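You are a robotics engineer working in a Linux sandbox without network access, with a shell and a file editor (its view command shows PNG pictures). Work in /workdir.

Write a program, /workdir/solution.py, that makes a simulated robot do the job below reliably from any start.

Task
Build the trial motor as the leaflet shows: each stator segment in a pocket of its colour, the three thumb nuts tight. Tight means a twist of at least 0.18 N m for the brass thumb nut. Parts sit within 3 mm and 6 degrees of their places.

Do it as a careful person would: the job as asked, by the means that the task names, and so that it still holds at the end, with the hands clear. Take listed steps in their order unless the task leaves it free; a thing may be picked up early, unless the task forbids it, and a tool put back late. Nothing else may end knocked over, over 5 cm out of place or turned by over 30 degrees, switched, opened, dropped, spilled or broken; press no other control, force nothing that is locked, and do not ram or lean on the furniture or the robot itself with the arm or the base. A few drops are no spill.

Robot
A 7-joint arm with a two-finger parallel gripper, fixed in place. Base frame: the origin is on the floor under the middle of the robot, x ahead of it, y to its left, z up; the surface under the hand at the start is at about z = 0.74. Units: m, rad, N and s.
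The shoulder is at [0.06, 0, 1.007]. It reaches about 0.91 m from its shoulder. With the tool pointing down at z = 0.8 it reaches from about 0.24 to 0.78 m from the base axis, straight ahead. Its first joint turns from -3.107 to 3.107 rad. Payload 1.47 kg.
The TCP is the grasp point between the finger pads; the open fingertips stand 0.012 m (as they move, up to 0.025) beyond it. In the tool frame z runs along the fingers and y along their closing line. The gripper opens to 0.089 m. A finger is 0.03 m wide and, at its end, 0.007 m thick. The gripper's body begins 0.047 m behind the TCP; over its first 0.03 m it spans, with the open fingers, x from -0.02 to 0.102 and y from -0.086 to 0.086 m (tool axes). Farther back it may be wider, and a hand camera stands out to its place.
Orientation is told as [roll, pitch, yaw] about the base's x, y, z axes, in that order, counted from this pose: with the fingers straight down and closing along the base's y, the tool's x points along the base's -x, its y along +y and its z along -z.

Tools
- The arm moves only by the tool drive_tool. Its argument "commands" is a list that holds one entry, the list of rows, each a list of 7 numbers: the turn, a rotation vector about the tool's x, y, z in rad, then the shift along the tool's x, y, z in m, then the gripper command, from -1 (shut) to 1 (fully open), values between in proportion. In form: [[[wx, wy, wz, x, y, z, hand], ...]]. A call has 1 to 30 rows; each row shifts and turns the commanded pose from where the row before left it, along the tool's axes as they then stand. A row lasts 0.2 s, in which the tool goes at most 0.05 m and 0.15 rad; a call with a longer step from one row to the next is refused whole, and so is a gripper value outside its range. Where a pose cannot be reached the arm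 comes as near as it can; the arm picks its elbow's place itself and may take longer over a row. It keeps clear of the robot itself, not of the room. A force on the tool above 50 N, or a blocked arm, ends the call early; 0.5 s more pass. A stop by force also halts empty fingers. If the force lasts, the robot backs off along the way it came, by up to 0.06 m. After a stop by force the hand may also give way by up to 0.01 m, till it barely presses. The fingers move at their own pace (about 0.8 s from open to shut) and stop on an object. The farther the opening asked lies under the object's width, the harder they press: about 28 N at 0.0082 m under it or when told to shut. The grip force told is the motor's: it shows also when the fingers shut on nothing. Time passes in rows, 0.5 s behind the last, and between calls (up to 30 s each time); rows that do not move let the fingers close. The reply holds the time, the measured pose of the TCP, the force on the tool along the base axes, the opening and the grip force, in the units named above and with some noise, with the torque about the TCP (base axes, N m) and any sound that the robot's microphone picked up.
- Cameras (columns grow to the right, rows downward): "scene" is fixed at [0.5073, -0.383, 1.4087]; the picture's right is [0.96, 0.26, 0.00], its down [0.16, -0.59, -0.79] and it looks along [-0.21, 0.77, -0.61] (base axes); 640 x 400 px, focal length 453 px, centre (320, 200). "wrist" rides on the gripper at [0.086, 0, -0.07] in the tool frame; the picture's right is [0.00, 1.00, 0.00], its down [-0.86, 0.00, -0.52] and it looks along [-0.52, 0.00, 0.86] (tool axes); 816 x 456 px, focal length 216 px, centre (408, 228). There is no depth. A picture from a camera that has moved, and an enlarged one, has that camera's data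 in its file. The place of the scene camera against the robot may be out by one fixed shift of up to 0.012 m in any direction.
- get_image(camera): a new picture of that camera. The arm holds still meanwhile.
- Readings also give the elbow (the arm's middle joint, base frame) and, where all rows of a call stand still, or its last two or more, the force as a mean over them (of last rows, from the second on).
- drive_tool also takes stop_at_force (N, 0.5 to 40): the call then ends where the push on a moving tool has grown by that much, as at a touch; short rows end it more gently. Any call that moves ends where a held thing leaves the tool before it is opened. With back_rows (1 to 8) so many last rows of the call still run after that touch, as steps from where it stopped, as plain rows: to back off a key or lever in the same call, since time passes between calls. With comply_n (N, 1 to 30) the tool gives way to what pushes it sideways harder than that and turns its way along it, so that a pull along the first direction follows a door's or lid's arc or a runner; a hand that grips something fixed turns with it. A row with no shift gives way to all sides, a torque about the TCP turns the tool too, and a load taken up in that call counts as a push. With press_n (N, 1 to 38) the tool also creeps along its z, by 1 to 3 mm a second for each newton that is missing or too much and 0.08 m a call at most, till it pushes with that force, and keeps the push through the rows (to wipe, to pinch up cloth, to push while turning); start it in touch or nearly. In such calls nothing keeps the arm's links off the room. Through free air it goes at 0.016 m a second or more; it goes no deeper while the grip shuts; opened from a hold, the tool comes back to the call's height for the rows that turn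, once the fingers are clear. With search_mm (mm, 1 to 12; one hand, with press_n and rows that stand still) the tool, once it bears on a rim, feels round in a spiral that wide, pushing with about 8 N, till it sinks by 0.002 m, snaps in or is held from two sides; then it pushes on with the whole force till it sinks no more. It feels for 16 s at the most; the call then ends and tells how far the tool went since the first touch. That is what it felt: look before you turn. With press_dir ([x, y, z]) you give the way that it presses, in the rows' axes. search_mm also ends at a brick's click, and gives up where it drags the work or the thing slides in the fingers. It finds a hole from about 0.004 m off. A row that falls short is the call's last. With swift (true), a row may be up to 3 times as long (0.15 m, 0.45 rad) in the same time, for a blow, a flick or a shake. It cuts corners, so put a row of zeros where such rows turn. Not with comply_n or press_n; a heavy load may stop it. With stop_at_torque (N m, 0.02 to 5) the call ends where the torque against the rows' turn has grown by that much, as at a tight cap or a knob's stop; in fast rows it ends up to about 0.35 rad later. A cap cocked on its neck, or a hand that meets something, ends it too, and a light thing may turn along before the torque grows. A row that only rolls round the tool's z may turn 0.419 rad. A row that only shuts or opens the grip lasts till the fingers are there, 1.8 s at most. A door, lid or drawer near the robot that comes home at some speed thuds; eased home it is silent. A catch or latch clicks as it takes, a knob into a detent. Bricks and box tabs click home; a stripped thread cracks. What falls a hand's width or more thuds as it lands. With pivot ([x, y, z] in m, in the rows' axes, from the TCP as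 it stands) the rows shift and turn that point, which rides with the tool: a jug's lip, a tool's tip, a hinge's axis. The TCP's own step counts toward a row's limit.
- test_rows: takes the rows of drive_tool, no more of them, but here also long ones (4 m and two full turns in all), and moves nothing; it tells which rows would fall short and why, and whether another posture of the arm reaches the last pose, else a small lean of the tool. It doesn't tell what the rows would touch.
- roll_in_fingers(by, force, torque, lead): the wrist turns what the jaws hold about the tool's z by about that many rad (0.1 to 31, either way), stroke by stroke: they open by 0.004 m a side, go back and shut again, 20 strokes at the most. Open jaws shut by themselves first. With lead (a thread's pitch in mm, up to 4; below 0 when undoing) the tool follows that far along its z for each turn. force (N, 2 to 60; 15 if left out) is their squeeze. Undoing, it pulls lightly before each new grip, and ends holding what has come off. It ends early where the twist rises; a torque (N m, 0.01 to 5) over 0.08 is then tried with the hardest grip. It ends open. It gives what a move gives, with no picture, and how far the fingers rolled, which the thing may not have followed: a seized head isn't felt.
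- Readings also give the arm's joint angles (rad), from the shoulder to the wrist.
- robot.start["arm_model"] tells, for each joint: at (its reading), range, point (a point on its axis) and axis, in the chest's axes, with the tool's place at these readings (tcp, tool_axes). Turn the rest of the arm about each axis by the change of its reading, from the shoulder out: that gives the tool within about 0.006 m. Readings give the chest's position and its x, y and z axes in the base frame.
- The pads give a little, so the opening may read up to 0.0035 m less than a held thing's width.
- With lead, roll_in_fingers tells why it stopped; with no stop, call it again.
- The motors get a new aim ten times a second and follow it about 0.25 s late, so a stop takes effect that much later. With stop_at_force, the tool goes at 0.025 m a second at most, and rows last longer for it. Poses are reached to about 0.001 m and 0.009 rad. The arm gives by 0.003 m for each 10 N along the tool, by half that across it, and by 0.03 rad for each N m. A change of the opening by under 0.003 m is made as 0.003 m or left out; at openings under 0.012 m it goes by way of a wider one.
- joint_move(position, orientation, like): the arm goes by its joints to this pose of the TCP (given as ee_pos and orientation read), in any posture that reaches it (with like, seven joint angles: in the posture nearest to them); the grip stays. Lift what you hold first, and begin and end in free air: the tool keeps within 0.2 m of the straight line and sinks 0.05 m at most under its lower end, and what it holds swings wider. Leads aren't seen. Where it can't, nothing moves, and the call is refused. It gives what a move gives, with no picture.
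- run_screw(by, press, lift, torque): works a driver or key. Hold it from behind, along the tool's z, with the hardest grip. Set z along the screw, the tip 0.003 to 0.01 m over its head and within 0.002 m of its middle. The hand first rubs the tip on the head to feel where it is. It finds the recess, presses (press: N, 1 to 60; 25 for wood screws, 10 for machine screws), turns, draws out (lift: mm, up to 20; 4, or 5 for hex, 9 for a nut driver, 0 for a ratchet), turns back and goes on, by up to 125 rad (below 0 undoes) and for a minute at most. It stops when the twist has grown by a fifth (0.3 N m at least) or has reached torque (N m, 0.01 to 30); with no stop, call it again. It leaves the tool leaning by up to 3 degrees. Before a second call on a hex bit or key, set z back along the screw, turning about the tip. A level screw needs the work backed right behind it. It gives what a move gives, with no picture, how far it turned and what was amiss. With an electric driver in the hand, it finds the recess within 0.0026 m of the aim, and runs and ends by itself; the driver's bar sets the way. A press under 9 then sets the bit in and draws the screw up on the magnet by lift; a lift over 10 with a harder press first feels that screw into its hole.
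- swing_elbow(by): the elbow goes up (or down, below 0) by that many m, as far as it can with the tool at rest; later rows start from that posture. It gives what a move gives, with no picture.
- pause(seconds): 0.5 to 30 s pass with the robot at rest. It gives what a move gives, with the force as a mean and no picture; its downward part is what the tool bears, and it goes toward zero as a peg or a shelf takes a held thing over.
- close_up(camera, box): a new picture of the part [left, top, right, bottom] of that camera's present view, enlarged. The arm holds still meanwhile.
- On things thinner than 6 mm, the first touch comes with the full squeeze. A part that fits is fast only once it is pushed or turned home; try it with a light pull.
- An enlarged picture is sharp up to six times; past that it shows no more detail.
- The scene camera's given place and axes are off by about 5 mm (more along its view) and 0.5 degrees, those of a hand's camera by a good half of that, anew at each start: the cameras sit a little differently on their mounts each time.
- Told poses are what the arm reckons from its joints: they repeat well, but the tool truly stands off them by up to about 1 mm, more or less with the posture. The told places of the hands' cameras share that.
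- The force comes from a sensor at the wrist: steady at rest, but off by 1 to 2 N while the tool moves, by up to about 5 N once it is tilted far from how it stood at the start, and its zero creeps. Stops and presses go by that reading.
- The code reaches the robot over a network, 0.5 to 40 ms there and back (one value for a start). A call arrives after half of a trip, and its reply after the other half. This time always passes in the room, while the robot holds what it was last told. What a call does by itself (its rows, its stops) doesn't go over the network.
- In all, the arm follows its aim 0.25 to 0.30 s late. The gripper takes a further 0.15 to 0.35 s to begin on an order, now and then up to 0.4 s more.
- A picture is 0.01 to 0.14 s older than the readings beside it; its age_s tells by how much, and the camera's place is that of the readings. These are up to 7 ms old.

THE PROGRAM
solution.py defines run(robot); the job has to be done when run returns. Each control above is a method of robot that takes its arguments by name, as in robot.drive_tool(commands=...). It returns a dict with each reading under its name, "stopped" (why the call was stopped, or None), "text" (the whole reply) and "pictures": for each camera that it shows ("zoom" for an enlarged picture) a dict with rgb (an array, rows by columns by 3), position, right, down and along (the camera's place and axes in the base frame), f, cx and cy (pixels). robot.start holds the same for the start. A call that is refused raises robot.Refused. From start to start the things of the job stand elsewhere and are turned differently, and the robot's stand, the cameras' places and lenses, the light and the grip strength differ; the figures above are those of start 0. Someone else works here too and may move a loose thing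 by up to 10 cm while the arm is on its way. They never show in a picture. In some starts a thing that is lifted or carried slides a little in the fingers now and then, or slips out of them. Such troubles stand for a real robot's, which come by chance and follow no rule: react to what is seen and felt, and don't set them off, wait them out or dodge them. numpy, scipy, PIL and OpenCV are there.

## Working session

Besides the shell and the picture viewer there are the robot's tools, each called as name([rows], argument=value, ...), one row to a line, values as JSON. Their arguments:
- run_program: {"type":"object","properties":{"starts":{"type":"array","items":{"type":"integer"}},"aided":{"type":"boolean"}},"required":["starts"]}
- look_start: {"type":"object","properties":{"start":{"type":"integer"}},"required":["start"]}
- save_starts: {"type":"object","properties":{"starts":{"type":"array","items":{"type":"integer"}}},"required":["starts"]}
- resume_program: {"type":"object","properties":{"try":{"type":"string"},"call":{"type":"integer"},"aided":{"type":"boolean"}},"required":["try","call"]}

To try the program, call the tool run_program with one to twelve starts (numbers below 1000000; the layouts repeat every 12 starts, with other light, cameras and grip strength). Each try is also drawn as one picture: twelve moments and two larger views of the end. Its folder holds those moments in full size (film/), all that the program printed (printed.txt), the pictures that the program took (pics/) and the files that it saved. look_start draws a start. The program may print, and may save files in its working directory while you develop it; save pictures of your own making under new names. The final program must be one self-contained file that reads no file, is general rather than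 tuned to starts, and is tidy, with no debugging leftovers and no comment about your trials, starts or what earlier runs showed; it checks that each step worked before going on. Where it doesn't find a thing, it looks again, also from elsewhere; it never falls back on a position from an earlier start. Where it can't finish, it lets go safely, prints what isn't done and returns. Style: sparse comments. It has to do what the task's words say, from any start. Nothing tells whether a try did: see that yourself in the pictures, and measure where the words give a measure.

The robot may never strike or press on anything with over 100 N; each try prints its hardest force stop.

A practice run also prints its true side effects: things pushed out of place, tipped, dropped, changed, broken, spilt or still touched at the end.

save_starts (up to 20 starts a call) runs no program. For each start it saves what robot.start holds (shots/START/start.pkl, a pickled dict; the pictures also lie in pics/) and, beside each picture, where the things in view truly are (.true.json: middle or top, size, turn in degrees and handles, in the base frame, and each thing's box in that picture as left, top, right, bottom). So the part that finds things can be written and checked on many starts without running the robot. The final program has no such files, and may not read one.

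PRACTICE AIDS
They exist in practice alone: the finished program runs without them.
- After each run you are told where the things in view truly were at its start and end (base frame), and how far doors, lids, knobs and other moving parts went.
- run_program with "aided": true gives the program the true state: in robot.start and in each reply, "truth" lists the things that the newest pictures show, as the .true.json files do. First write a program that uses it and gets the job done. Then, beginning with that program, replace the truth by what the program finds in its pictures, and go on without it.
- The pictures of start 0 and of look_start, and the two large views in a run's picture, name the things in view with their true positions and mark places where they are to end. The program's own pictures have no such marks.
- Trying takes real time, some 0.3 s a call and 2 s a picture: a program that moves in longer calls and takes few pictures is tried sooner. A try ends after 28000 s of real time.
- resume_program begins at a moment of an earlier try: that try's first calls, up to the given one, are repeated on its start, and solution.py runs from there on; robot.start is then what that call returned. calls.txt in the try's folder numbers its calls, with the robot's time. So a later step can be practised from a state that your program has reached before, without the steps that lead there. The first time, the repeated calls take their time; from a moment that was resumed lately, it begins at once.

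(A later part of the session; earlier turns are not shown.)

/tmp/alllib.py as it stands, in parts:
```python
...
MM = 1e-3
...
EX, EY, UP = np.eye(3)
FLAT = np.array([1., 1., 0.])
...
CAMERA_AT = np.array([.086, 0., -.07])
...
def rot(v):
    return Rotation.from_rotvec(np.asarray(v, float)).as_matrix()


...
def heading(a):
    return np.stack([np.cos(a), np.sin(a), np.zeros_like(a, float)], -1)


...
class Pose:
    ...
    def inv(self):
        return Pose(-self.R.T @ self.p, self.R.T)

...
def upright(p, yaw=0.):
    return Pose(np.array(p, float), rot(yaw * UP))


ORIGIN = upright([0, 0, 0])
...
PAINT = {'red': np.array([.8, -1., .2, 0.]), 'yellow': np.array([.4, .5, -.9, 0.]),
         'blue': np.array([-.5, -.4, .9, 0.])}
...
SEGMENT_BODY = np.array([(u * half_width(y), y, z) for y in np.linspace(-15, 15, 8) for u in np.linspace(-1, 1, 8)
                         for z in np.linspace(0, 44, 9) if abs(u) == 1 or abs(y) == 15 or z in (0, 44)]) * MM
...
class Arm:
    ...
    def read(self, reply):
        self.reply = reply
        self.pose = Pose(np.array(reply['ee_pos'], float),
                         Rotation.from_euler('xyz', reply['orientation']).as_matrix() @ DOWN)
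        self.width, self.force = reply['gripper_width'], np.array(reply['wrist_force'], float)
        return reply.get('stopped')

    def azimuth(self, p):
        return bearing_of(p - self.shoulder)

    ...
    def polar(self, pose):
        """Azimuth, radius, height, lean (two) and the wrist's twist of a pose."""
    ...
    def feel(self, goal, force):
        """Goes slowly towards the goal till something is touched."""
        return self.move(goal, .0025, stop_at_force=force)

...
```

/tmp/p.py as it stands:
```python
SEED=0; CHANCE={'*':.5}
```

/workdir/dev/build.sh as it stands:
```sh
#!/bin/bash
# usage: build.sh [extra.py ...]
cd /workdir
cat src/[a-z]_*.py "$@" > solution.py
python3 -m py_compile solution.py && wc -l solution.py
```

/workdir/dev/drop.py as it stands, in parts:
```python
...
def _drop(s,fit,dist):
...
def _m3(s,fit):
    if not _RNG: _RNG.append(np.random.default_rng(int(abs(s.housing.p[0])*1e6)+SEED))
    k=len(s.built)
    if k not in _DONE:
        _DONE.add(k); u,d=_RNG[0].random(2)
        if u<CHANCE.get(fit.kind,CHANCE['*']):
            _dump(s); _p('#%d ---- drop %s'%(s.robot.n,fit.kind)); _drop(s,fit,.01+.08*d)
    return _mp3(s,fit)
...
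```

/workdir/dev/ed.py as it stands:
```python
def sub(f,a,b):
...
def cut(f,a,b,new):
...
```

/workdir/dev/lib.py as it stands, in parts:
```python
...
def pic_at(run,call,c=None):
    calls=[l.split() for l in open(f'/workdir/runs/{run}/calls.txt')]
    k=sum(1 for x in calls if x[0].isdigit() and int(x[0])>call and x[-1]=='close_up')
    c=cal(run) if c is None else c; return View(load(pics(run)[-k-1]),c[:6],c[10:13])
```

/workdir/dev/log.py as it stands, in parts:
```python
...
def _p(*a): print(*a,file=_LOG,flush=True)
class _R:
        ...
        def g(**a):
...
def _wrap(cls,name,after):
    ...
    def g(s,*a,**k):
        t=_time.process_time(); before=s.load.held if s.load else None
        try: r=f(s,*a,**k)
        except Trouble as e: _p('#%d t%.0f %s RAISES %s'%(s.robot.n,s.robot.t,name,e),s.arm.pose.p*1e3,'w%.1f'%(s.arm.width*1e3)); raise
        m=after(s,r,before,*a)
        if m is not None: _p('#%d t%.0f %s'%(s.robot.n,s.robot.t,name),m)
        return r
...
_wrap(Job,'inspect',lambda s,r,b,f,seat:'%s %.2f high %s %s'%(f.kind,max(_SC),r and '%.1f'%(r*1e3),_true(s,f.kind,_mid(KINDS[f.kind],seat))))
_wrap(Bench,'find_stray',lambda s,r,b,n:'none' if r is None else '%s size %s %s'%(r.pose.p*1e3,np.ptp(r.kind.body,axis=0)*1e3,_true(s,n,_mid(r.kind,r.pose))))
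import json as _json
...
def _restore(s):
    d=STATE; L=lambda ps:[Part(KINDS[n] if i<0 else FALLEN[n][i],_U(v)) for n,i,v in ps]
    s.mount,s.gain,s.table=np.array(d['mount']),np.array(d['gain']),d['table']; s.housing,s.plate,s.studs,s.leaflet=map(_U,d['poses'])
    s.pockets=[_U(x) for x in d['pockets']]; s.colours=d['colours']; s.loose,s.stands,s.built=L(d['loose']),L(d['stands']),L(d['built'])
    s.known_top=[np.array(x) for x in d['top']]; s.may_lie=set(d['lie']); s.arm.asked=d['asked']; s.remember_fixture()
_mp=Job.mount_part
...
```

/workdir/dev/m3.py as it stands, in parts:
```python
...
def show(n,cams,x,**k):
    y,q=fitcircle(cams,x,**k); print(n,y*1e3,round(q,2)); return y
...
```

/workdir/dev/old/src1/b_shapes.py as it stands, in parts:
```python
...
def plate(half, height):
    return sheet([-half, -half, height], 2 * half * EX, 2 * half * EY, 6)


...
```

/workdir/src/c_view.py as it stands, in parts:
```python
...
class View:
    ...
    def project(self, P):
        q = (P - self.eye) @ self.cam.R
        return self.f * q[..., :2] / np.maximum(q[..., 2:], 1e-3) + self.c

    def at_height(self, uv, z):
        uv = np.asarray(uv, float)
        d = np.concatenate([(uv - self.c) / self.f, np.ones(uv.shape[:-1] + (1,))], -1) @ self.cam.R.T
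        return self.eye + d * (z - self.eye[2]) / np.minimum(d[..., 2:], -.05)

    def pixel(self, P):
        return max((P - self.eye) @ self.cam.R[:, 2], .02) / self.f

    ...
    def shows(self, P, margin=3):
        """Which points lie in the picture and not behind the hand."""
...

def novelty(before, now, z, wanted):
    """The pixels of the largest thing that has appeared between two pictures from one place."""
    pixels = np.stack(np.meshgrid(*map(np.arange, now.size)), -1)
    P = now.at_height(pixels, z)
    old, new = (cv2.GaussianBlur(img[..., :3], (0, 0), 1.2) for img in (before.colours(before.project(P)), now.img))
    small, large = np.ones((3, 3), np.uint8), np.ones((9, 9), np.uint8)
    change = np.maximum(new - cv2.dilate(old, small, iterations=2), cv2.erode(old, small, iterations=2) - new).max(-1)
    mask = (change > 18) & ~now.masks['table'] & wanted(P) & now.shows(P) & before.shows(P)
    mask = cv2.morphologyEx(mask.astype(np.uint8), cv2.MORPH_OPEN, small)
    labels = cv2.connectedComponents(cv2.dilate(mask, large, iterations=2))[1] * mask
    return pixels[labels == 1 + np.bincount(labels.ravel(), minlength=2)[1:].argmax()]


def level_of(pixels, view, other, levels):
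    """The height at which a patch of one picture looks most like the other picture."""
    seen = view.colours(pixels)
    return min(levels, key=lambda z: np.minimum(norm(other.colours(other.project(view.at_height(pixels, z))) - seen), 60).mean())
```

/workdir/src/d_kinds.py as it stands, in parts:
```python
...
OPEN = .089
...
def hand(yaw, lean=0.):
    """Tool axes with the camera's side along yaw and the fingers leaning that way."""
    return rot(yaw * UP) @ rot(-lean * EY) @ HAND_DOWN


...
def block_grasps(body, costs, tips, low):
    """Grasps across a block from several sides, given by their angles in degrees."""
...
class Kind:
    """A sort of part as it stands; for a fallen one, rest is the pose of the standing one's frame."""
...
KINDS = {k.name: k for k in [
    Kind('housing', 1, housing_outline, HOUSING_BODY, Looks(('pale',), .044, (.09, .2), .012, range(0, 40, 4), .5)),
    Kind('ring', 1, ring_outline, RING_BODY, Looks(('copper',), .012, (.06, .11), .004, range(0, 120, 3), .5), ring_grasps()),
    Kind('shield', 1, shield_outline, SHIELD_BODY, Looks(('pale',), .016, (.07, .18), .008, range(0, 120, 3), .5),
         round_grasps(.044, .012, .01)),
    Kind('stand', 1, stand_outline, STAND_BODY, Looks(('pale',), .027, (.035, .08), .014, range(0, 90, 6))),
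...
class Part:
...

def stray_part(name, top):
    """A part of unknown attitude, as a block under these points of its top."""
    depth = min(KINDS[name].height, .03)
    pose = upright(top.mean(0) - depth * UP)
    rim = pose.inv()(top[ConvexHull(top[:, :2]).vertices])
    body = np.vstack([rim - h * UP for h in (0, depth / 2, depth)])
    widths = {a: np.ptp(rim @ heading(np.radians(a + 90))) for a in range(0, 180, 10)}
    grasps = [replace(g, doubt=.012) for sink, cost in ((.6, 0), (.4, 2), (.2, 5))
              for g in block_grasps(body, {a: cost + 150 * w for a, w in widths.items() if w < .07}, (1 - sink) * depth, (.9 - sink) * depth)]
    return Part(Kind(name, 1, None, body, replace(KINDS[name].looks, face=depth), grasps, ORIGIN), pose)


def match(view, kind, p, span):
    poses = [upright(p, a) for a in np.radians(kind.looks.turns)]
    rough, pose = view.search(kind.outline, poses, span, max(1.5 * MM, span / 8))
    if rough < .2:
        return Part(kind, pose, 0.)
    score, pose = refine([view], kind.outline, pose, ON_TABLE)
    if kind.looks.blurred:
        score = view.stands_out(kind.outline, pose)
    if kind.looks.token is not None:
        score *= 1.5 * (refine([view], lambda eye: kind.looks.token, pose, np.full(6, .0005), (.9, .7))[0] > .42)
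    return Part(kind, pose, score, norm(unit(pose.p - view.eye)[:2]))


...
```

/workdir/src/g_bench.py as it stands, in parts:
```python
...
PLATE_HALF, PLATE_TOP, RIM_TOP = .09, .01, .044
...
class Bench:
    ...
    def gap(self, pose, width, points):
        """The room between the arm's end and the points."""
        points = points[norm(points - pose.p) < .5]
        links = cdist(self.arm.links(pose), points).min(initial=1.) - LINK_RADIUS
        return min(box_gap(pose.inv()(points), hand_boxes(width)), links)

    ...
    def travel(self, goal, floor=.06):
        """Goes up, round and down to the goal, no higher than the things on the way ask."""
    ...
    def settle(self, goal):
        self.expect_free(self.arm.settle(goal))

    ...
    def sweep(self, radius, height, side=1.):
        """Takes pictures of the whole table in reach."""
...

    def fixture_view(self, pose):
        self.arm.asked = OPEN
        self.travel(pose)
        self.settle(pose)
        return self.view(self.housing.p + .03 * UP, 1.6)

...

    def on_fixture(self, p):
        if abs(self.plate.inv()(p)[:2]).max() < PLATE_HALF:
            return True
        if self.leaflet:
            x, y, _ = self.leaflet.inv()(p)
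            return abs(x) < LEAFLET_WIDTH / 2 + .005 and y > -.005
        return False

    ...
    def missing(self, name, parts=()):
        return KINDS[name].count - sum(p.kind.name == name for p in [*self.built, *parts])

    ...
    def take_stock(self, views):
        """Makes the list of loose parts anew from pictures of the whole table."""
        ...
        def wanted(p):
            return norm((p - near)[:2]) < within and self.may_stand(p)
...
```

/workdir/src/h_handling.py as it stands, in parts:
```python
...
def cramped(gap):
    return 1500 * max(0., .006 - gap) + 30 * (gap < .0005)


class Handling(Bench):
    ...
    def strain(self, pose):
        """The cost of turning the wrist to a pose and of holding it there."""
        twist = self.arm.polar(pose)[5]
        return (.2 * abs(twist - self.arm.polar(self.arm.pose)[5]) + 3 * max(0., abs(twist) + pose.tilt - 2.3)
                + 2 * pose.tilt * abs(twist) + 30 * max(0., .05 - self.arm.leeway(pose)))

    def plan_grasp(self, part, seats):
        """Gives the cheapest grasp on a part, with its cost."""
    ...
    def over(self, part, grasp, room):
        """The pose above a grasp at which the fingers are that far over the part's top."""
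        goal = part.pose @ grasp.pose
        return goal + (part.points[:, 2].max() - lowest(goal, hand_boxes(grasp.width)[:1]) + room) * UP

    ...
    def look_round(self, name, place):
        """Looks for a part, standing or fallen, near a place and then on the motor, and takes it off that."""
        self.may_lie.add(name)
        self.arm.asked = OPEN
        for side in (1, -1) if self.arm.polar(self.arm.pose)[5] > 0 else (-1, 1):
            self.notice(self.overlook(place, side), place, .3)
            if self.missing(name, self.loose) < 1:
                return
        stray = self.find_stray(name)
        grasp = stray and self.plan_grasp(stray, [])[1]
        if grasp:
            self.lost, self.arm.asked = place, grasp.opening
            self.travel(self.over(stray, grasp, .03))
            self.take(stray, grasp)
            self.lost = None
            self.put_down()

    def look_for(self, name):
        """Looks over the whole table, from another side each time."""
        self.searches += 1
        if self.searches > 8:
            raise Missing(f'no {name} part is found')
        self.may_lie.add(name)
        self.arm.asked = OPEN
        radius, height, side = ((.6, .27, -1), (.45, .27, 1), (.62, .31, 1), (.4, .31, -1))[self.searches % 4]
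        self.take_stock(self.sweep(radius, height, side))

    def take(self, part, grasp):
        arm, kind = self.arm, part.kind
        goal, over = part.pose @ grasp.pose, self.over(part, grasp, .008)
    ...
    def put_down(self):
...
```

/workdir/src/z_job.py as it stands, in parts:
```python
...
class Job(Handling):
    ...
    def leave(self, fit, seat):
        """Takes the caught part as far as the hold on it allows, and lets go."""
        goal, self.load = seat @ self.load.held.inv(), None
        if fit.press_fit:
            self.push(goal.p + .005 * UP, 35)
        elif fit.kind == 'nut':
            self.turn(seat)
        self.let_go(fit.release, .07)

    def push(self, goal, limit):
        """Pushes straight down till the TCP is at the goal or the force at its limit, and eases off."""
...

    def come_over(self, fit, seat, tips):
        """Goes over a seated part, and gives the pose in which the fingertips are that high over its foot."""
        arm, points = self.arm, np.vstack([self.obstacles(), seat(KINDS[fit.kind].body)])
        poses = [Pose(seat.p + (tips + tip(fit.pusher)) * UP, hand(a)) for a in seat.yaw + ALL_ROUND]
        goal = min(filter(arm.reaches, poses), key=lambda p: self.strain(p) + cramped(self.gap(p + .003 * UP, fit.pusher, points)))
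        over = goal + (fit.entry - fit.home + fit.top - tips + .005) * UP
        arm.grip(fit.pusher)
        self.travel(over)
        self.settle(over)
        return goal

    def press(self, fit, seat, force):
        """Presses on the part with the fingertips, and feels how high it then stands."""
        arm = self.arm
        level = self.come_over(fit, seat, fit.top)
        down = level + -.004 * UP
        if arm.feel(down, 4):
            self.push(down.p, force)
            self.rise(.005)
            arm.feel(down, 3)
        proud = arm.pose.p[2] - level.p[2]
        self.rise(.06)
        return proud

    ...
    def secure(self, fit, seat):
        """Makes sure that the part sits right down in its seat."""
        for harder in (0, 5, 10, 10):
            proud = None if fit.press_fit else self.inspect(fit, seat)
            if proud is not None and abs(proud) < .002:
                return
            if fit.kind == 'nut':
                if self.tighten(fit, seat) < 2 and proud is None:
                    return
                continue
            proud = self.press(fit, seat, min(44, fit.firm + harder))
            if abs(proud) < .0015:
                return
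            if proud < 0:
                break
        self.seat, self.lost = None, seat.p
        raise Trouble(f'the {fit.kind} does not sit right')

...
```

```bash
cd /workdir/dev; cat ed.py; cat > /tmp/e.py <<'E'
from ed import *
s=open('/workdir/src/c_view.py').read()
s=s[:s.index('def novelty(')]+'''def novelty(before, now, z, wanted):
    """How surely each pixel shows something that an earlier picture from the same place does not; shadows do not count."""
    P = now.at_height(np.stack(np.meshgrid(*map(np.arange, now.size)), -1), z)
    old, new = (cv2.GaussianBlur(img[..., :3], (0, 0), 1.2) for img in (before.colours(before.project(P)), now.img))
    near = np.ones((5, 5), np.uint8)
    change = np.maximum(new - cv2.dilate(old, near), .62 * cv2.erode(old, near) - new).max(-1)
    return np.clip((change - 6) / 16, 0, 1) * (wanted(P) & now.shows(P) & before.shows(P))


def fit_body(views, maps, body, start):
    """The pose in any attitude at which a body covers the most of each view's map, by a random search that narrows."""
    rng, middle = np.random.default_rng(0), body.mean(0)
    sizes = [np.ceil(v.size * v.pixel(start) / .004).astype(int) for v in views]
    maps = [cv2.resize(m.astype(np.float32), size, interpolation=cv2.INTER_AREA) for m, size in zip(maps, sizes)]
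    turns, places = Rotation.from_quat(rng.normal(size=(2000, 4))), start + rng.normal(0, .005, (2000, 3))
    for spread in np.geomspace(1, .1, 12):
        P, score = (body - middle) @ turns.inv().as_matrix() + places[:, None], 0
        for view, values, size in zip(views, maps, sizes):
            cells = np.sort(((view.project(P) + .5) * size / view.size).astype(int).clip(0, size - 1) @ [1, size[0]], 1)
            score = score + (values.ravel()[cells] * (np.diff(cells, prepend=-1) > 0)).sum(1)
        best = np.argsort(-score)[:60].repeat(10)
        steps = spread * rng.normal(size=(2, len(best), 3)) * (np.arange(len(best)) % 10 > 0)[:, None]
        turns, places = Rotation.from_rotvec(.35 * steps[0]) * turns[best], places[best] + .005 * steps[1]
    R = turns[0].as_matrix()
    return score.max() * .004 ** 2 / len(views), Pose(places[0] - R @ middle, R)
'''
open('/workdir/src/c_view.py','w').write(s)

cut('d_kinds.py','def stray_part(','def match(','''def stray_part(name, pose):
    """A part that lies anyhow, with grasps across it where it is narrow and its sides are steep."""
    kind = KINDS[name]
    points = pose(kind.body)
    if name in ('ring', 'shield'):
        level = upright(pose([0, 0, kind.looks.face]) - kind.looks.face * UP, pose.yaw)
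        grasps = [replace(g, suits=False) for g in kind.grasps]
    else:
        level, grasps = upright(points.min(0) + np.ptp(points, axis=0) * FLAT / 2), []
        body = points - level.p
        for depth in np.array([.007, .011, .016, .024]).clip(0, .8 * np.ptp(body[:, 2])):
            tips, costs = body[:, 2].max() - depth, {}
            for degrees in range(0, 180, 10):
                across = body @ heading(np.radians(degrees + 90))
                held, lower = body[:, 2] > tips, body[:, 2] > tips - .005
                sides = [body[held & (abs(across - e) < 1.5 * MM)] - e * heading(np.radians(degrees + 90))
                         for e in (across[held].min(), across[held].max())]
                if np.ptp(across[held]) < .062:
                    costs[degrees] = 300 * cdist(*sides).min() + 1000 * (np.ptp(across[lower]) - np.ptp(across[held])) + .03 / depth
            grasps += block_grasps(body, costs, tips, tips)
    grasps = [replace(g, doubt=.01) for g in grasps]
    return Part(Kind(name, 1, None, level.inv()(points), kind.looks, grasps, ORIGIN), level)


''')

cut('g_bench.py','    def fixture_view(','    def on_fixture(','''    def fixture_views(self, stations):
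        self.arm.asked, views = OPEN, []
        for pose in stations:
            self.travel(pose)
            self.settle(pose)
            views.append(self.view(self.housing.p + .04 * UP, 1.6))
        return views

    def remember_fixture(self):
        """Keeps two pictures of the motor from above, against which a part that falls on it will show."""
        R = hand(self.arm.azimuth(self.housing.p) - np.copysign(1.2, self.arm.polar(self.arm.pose)[5]), .2)
        stations = [Pose(self.housing.p + .3 * UP + R @ (side * EY - CAMERA_AT), R) for side in (-.06, .06)]
        self.before = (stations, self.fixture_views(stations))

    def find_stray(self, name):
        """Looks for a part that lies on the motor or its plate."""
        kind, (stations, before) = KINDS[name], self.before
        views, reach = self.fixture_views(stations), PLATE_HALF + .03
        news = [novelty(a, b, self.table + .04, lambda P: abs(self.plate.inv()(P)[..., :2]).max(-1) < reach + .02)
                * ~b.masks['table'] for a, b in zip(before, views)]
        across = np.arange(-reach, reach, .004)
        grid = self.plate(np.stack(np.meshgrid(across, across, np.arange(.015, .15, .004)), -1).reshape(-1, len(across), 3))
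        blurred = [cv2.GaussianBlur(m.astype(np.float32), (0, 0), .6 * kind.radius / v.pixel(self.housing.p)) for m, v in zip(news, views)]
        start = grid.reshape(-1, 3)[np.prod([v.colours(v.project(grid), m) for m, v in zip(blurred, views)], 0).argmax()]
        colours = ('neutral', 'copper', name) if name in PAINT else ('neutral', *kind.looks.masks)
        maps = [.8 * m + .6 * np.any([v.masks[c] for c in colours], 0) - .8 for m, v in zip(news, views)]
        area, pose = fit_body(views, maps, kind.body, start)
        return stray_part(name, pose) if area > .1 * kind.radius ** 2 else None

''')

sub('z_job.py',"self.push(goal.p + .005 * UP, 35)","self.push(goal.p * FLAT + (self.arm.pose.p[2] - .005) * UP, 15)")
sub('z_job.py','''    def come_over(self, fit, seat, tips):''','''    def come_over(self, fit, seat, tips, anew=False):''')
sub('z_job.py','''        goal = min(filter(arm.reaches, poses), key=lambda p: self.strain(p) + cramped(self.gap(p + .003 * UP, fit.pusher, points)))''',
'''        goal = min(filter(arm.reaches, poses), key=lambda p: self.strain(p) + 2 * anew * abs(np.cos(p.yaw - arm.pose.yaw))
                   + cramped(self.gap(p + .003 * UP, fit.pusher, points)))''')
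sub('z_job.py','''    def press(self, fit, seat, force):
        """Presses on the part with the fingertips, and feels how high it then stands."""
        arm = self.arm
        level = self.come_over(fit, seat, fit.top)
        down = level + -.004 * UP
        if arm.feel(down, 4):
            self.push(down.p, force)''','''    def press(self, fit, seat, attempt):
        """Presses on the part with the fingertips, harder and from another side each time, and feels how high it then stands."""
        arm = self.arm
        level = self.come_over(fit, seat, fit.top, attempt > 0)
        down = level + -.004 * UP
        if arm.feel(down, 4):
            self.push(down.p, min(44, fit.firm + 4 * attempt))''')
sub('z_job.py',"for harder in (0, 5, 10, 10):","for attempt in range(8 if fit.press_fit else 4):")
sub('z_job.py',"self.press(fit, seat, min(44, fit.firm + harder))","self.press(fit, seat, attempt)")

sub('h_handling.py','''        """Looks for a part, standing or fallen, near a place and then on the motor, and takes it off that."""''','''        """Looks for a part, standing or fallen, near a place and then on the motor."""''')
sub('h_handling.py','''                return
        stray = self.find_stray(name)
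        grasp = stray and self.plan_grasp(stray, [])[1]
        if grasp:
            self.lost, self.arm.asked = place, grasp.opening
            self.travel(self.over(stray, grasp, .03))
            self.take(stray, grasp)
            self.lost = None
            self.put_down()
''','''                return
        self.clear_fixture(name)

    def clear_fixture(self, name):
        """Takes a part that has fallen on the motor back to the table."""
        stray = self.find_stray(name)
        grasp = stray and self.plan_grasp(stray, [])[1]
        if grasp:
            self.lost, self.arm.asked = stray.pose.p, grasp.opening
            self.travel(self.over(stray, grasp, .03))
            self.take(stray, grasp)
            self.lost = None
            self.put_down()
''')
sub('h_handling.py','''        self.take_stock(self.sweep(radius, height, side))
''','''        self.take_stock(self.sweep(radius, height, side))
        if self.missing(name, self.loose):
            self.clear_fixture(name)
''')
sub('/workdir/dev/log.py',"""_wrap(Bench,'find_stray',""","""_fb=fit_body
def fit_body(v,m,b,st):
    r=_fb(v,m,b,st); _p('   fit area %.0f start %s tilt %.0f'%(r[0]*1e6,st*1e3,np.degrees(np.arccos(r[1].R[2,2])))); return r
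_wrap(Bench,'find_stray',""")
sub('/workdir/dev/drop.py',"_drop(s,fit,.01+.08*d)","_drop(s,fit,.008+FAR*d)")
E
PYTHONPATH=.:$PYTHONPATH python3 /tmp/e.py; cd ..; echo "SEED=0; FAR=.05; CHANCE={'*':.6}" > /tmp/p.py; dev/build.sh dev/log.py dev/drop.py /tmp/p.py
cd dev; cat > /tmp/t.py <<'E'
from lib import *
t=time.time()
for n in ('red','nut','spacer','bearing','rotor','ring','shield'):
    p=stray_part(n,Pose(np.array([.4,.4,.8]),rot([1.3,.2,.3]))); print(n,len(KINDS[n].body),len(p.kind.grasps),min(g.cost for g in p.kind.grasps),time.time()-t)
vs=[pic_at('033_start46',c) for c in (168,170)]
print(fit_body(vs,[v.masks['red']-.3 for v in vs],SEGMENT_BODY,np.array([.41,.46,.79])),time.time()-t)
E
PYTHONPATH=.:$PYTHONPATH python3 /tmp/t.py
```

```text
def sub(f,a,b):
    f='/workdir/'+('src/'+f if '/' not in f else f); s=open(f).read(); assert s.count(a)==1,(f,a,s.count(a)); open(f,'w').write(s.replace(a,b))
def cut(f,a,b,new):
    f='/workdir/'+('src/'+f if '/' not in f else f); s=open(f).read(); i=s.index(a); j=s.index(b,i) if b else len(s); open(f,'w').write(s[:i]+new+s[j:])
2019 solution.py
red 324 864 1.6474962083796687 0.037610530853271484
nut 108 864 1.559433767158758 0.07125711441040039
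spacer 56 864 2.2226841513101356 0.10492753982543945
bearing 136 864 1.5302985973943928 0.13828444480895996
rotor 700 264 1.995411468151131 0.15120935440063477
ring 768 204 0.0 0.152008056640625
shield 527 144 0.0 0.152571439743042
(np.float32(-0.00016675553), Pose(p=array([0.39, 0.46, 0.74]), R=array([[-0.96,  0.09,  0.27],
       [-0.09, -1.  ,  0.02],
       [ 0.27, -0.  ,  0.96]]))) 0.5733671188354492Traceback (most recent call last):
  File "/tmp/e.py", line 138, in <module>
    sub('/workdir/dev/log.py',"""_wrap(Bench,'find_stray',""","""_fb=fit_body
    ~~~^^^^^^^^^^^^^^^^^^^^^^^^^^^^^^^^^^^^^^^^^^^^^^^^^^^^^^^^^^^^^^^^^^^^^^
    def fit_body(v,m,b,st):
    ^^^^^^^^^^^^^^^^^^^^^^^
        r=_fb(v,m,b,st); _p('   fit area %.0f start %s tilt %.0f'%(r[0]*1e6,st*1e3,np.degrees(np.arccos(r[1].R[2,2])))); return r
        ^^^^^^^^^^^^^^^^^^^^^^^^^^^^^^^^^^^^^^^^^^^^^^^^^^^^^^^^^^^^^^^^^^^^^^^^^^^^^^^^^^^^^^^^^^^^^^^^^^^^^^^^^^^^^^^^^^^^^^^^^
    _wrap(Bench,'find_stray',""")
    ^^^^^^^^^^^^^^^^^^^^^^^^^^^^^
  File "/workdir/dev/ed.py", line 2, in sub
    f='/workdir/'+('src/'+f if '/' not in f else f); s=open(f).read(); assert s.count(a)==1,(f,a,s.count(a)); open(f,'w').write(s.replace(a,b))
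                                                       ~~~~^^^
FileNotFoundError: [Errno 2] No such file or directory: '/workdir//workdir/dev/log.py'
```

```bash
cd /workdir/dev; cat > /tmp/e.py <<'E'
from ed import *
sub('dev/log.py',"""_wrap(Bench,'find_stray',""","""_fb=fit_body
def fit_body(v,m,b,st):
    r=_fb(v,m,b,st); _p('   fit area %.0f start %s tilt %.0f'%(r[0]*1e6,st*1e3,np.degrees(np.arccos(r[1].R[2,2])))); return r
_wrap(Bench,'find_stray',""")
sub('dev/drop.py',"_drop(s,fit,.01+.08*d)","_drop(s,fit,.008+FAR*d)")
sub('dev/log.py',"    s.known_top=[np.array(x) for x in d['top']]; s.may_lie","    s.known_top=[np.array(x) for x in d['top']]; s.may_lie")
E
PYTHONPATH=.:$PYTHONPATH python3 /tmp/e.py; cd ..; cat > dev/py.sh <<'E'
#!/bin/bash
cd /workdir/dev; PYTHONPATH=.:$PYTHONPATH python3 "$@"
E
chmod +x dev/py.sh; echo "SEED=0; FAR=.045; CHANCE={'*':.6}" > /tmp/p.py; dev/build.sh dev/log.py dev/drop.py /tmp/p.py
```

```text
2022 solution.py
```

run_program(starts=[39,16], aided=true)

```text
start 39: the program ran to its end; ended at 1950 s after 1006 calls; force stops 0; side effects: tm spacer on the floor; picture: runs/042_start39/film.png
truly, at the start (base frame, m): trial motor housing middle [0.343, 0.414, 0.794], turned -45.0 degrees; red stator segment middle [0.237, 0.575, 0.762], turned -95.0 degrees; yellow stator segment middle [0.164, 0.405, 0.762], turned 5.0 degrees; blue stator segment middle [0.303, 0.651, 0.762], turned -120.0 degrees; red stator segment middle [0.015, 0.536, 0.762], turned -1.0 degrees; yellow stator segment middle [0.161, 0.664, 0.762], turned -103.0 degrees; blue stator segment middle [0.101, 0.598, 0.762], turned 105.0 degrees; red stator segment middle [0.049, 0.678, 0.762], turned 76.0 degrees; yellow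 stator segment middle [0.422, 0.539, 0.762], turned 176.0 degrees; blue stator segment middle [0.196, 0.719, 0.762], turned -165.0 degrees; motor bearing middle [0.37, 0.571, 0.748], turned -39.0 degrees; motor bearing middle [0.223, 0.275, 0.748], turned 78.0 degrees; magnet rotor middle [0.542, 0.034, 0.799], turned -17.0 degrees; terminal ring middle [0.448, 0.214, 0.749], turned 51.0 degrees; three-armed end shield middle [0.542, 0.337, 0.749], turned -137.0 degrees; white spacer middle [0.601, 0.132, 0.748], turned 35.0 degrees
truly, at the end (base frame, m): trial motor housing middle [0.343, 0.414, 0.794], turned -45.0 degrees; red stator segment middle [0.353, 0.374, 0.792], turned -165.0 degrees; yellow stator segment middle [0.346, 0.454, 0.792], turned -5.0 degrees; blue stator segment middle [0.326, 0.377, 0.792], turned 155.0 degrees; red stator segment middle [0.372, 0.443, 0.792], turned -45.0 degrees; yellow stator segment middle [0.377, 0.389, 0.792], turned -125.0 degrees; blue stator segment middle [0.32, 0.447, 0.792], turned 35.0 degrees; red stator segment middle [0.303, 0.424, 0.792], turned 75.0 degrees; yellow stator segment middle [0.307, 0.397, 0.792], turned 115.0 degrees; blue stator segment middle [0.384, 0.417, 0.792], turned -85.0 degrees; motor bearing middle [0.37, 0.571, 0.748], turned -39.0 degrees; magnet rotor middle [0.343, 0.414, 0.819], turned 29.0 degrees; terminal ring middle [0.341, 0.426, 0.822], turned 75.0 degrees; three-armed end shield middle [0.542, 0.337, 0.749], turned -137.0 degrees; white spacer middle [0.372, 0.474, 0.826], turned 54.0 degrees; white spacer middle [0.381, 0.359, 0.826], turned -25.0 degrees
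Trying again, as it was dropped.
Trying again, as the red has left the fingers.
Trying again, as it was dropped.
Trying again, as the red has left the fingers.
Trying again, as the red is not between the fingers.
Trying again, as the table is not felt where it should be.
Trying again, as it was dropped.
Trying again, as it was dropped.
Trying again, as it was dropped.
Trying again, as the blue is not between the fingers.
Trying again, as the blue is not between the fingers.
Trying again, as the blue is not between the fingers.
Trying again, as the blue is not between the fingers.
Trying again, as the blue is not between the fingers.
Trying again, as the blue is not between the fingers.
Trying again, as it was dropped.
Trying again, as the spacer is not found in reach.
Stopped, as no spacer part is found. Not done: spacer, shield, bearing, nut, nut, nut, the last check of the nuts.

start 16: the program ran to its end; ended at 2148 s after 1252 calls; force stops 1, the hardest at 50 N; side effects: none; picture: runs/042_start16/film.png
truly, at the start (base frame, m): trial motor housing middle [0.484, 0.343, 0.794], turned -45.0 degrees; red stator segment middle [0.339, 0.413, 0.762], turned -72.0 degrees; yellow stator segment middle [0.213, 0.519, 0.762], turned -130.0 degrees; blue stator segment middle [0.324, 0.263, 0.762], turned -44.0 degrees; red stator segment middle [0.603, 0.466, 0.762], turned -136.0 degrees; yellow stator segment middle [0.193, 0.459, 0.762], turned -129.0 degrees; blue stator segment middle [0.103, 0.446, 0.762], turned 134.0 degrees; red stator segment middle [0.368, 0.565, 0.762], turned -141.0 degrees; yellow stator segment middle [0.489, 0.516, 0.762], turned 56.0 degrees; blue stator segment middle [0.324, 0.609, 0.762], turned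 2.0 degrees; motor bearing middle [0.569, 0.418, 0.748], turned -106.0 degrees; motor bearing middle [0.386, 0.46, 0.748], turned 59.0 degrees; magnet rotor middle [0.874, 0.324, 0.799], turned -164.0 degrees; terminal ring middle [0.542, 0.129, 0.749], turned -55.0 degrees; three-armed end shield middle [0.704, 0.262, 0.749], turned -62.0 degrees; white spacer middle [0.724, -0.041, 0.748], turned -99.0 degrees
truly, at the end (base frame, m): trial motor housing middle [0.484, 0.343, 0.794], turned -45.0 degrees; red stator segment middle [0.514, 0.372, 0.792], turned -45.0 degrees; yellow stator segment middle [0.518, 0.319, 0.792], turned -125.0 degrees; blue stator segment middle [0.525, 0.347, 0.792], turned -85.0 degrees; red stator segment middle [0.494, 0.303, 0.792], turned -165.0 degrees; yellow stator segment middle [0.448, 0.326, 0.792], turned 115.0 degrees; blue stator segment middle [0.324, 0.272, 0.762], turned -44.0 degrees; red stator segment middle [0.444, 0.353, 0.792], turned 75.0 degrees; yellow stator segment middle [0.488, 0.384, 0.792], turned -5.0 degrees; blue stator segment middle [0.41, 0.463, 0.755], turned -34.0 degrees; motor bearing middle [0.485, 0.343, 0.77], turned -140.0 degrees; motor bearing middle [0.457, 0.382, 0.786], turned 100.0 degrees; magnet rotor middle [0.874, 0.324, 0.799], turned -164.0 degrees; terminal ring middle [0.542, 0.129, 0.749], turned -55.0 degrees; three-armed end shield middle [0.704, 0.262, 0.749], turned -62.0 degrees; white spacer middle [0.724, -0.041, 0.748], turned -99.0 degrees
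Trying again, as it was dropped.
Trying again, as it was dropped.
Trying again, as it was dropped.
Trying again, as the fingers met something on the way to the red.
Trying again, as the red has left the fingers.
Trying again, as it was dropped.
Trying again, as the red has left the fingers.
Trying again, as the red has left the fingers.
Trying again, as it was dropped.
Trying again, as it was dropped.
Trying again, as it was dropped.
Trying again, as the blue does not go into its seat.
Trying again, as the blue does not go into its seat.
Trying again, as the blue does not go into its seat.
Trying again, as the blue does not go into its seat.
Trying again, as the blue does not go into its seat.
Trying again, as the blue does not go into its seat.
Trying again, as the blue does not go into its seat.
Trying again, as the blue does not go into its seat.
Trying again, as the blue does not go into its seat.
Trying again, as the blue does not go into its seat.
Trying again, as the blue does not go into its seat.
Trying again, as the blue does not go into its seat.
Trying again, as the blue does not go into its seat.
Trying again, as the blue does not go into its seat.
Trying again, as the blue does not go into its seat.
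Trying again, as the blue does not go into its seat.
Stopped, as the step with the blue keeps failing. Not done: blue, blue, rotor, ring, spacer, spacer, spacer, shield, bearing, nut, nut, nut, the last check of the nuts.
```

```bash
cd /workdir; ls; ls runs | tail -20; wc -l src/*
```

```text
__pycache__
dev
pics
runs
shots
solution.py
src
start0
v
031_start14
031_start16
031_start21
031_start22
032_start16
032_start3
033_start39
033_start41
033_start42
033_start46
034_start41
035_start41
036_start41
037_start41
038_start41
039_start41
040_start41
041_start41
042_start16
042_start39
   91 src/a_head.py
  298 src/b_shapes.py
  197 src/c_view.py
  255 src/d_kinds.py
   51 src/e_calib.py
  189 src/f_arm.py
  310 src/g_bench.py
  246 src/h_handling.py
  259 src/z_job.py
 1896 total
```

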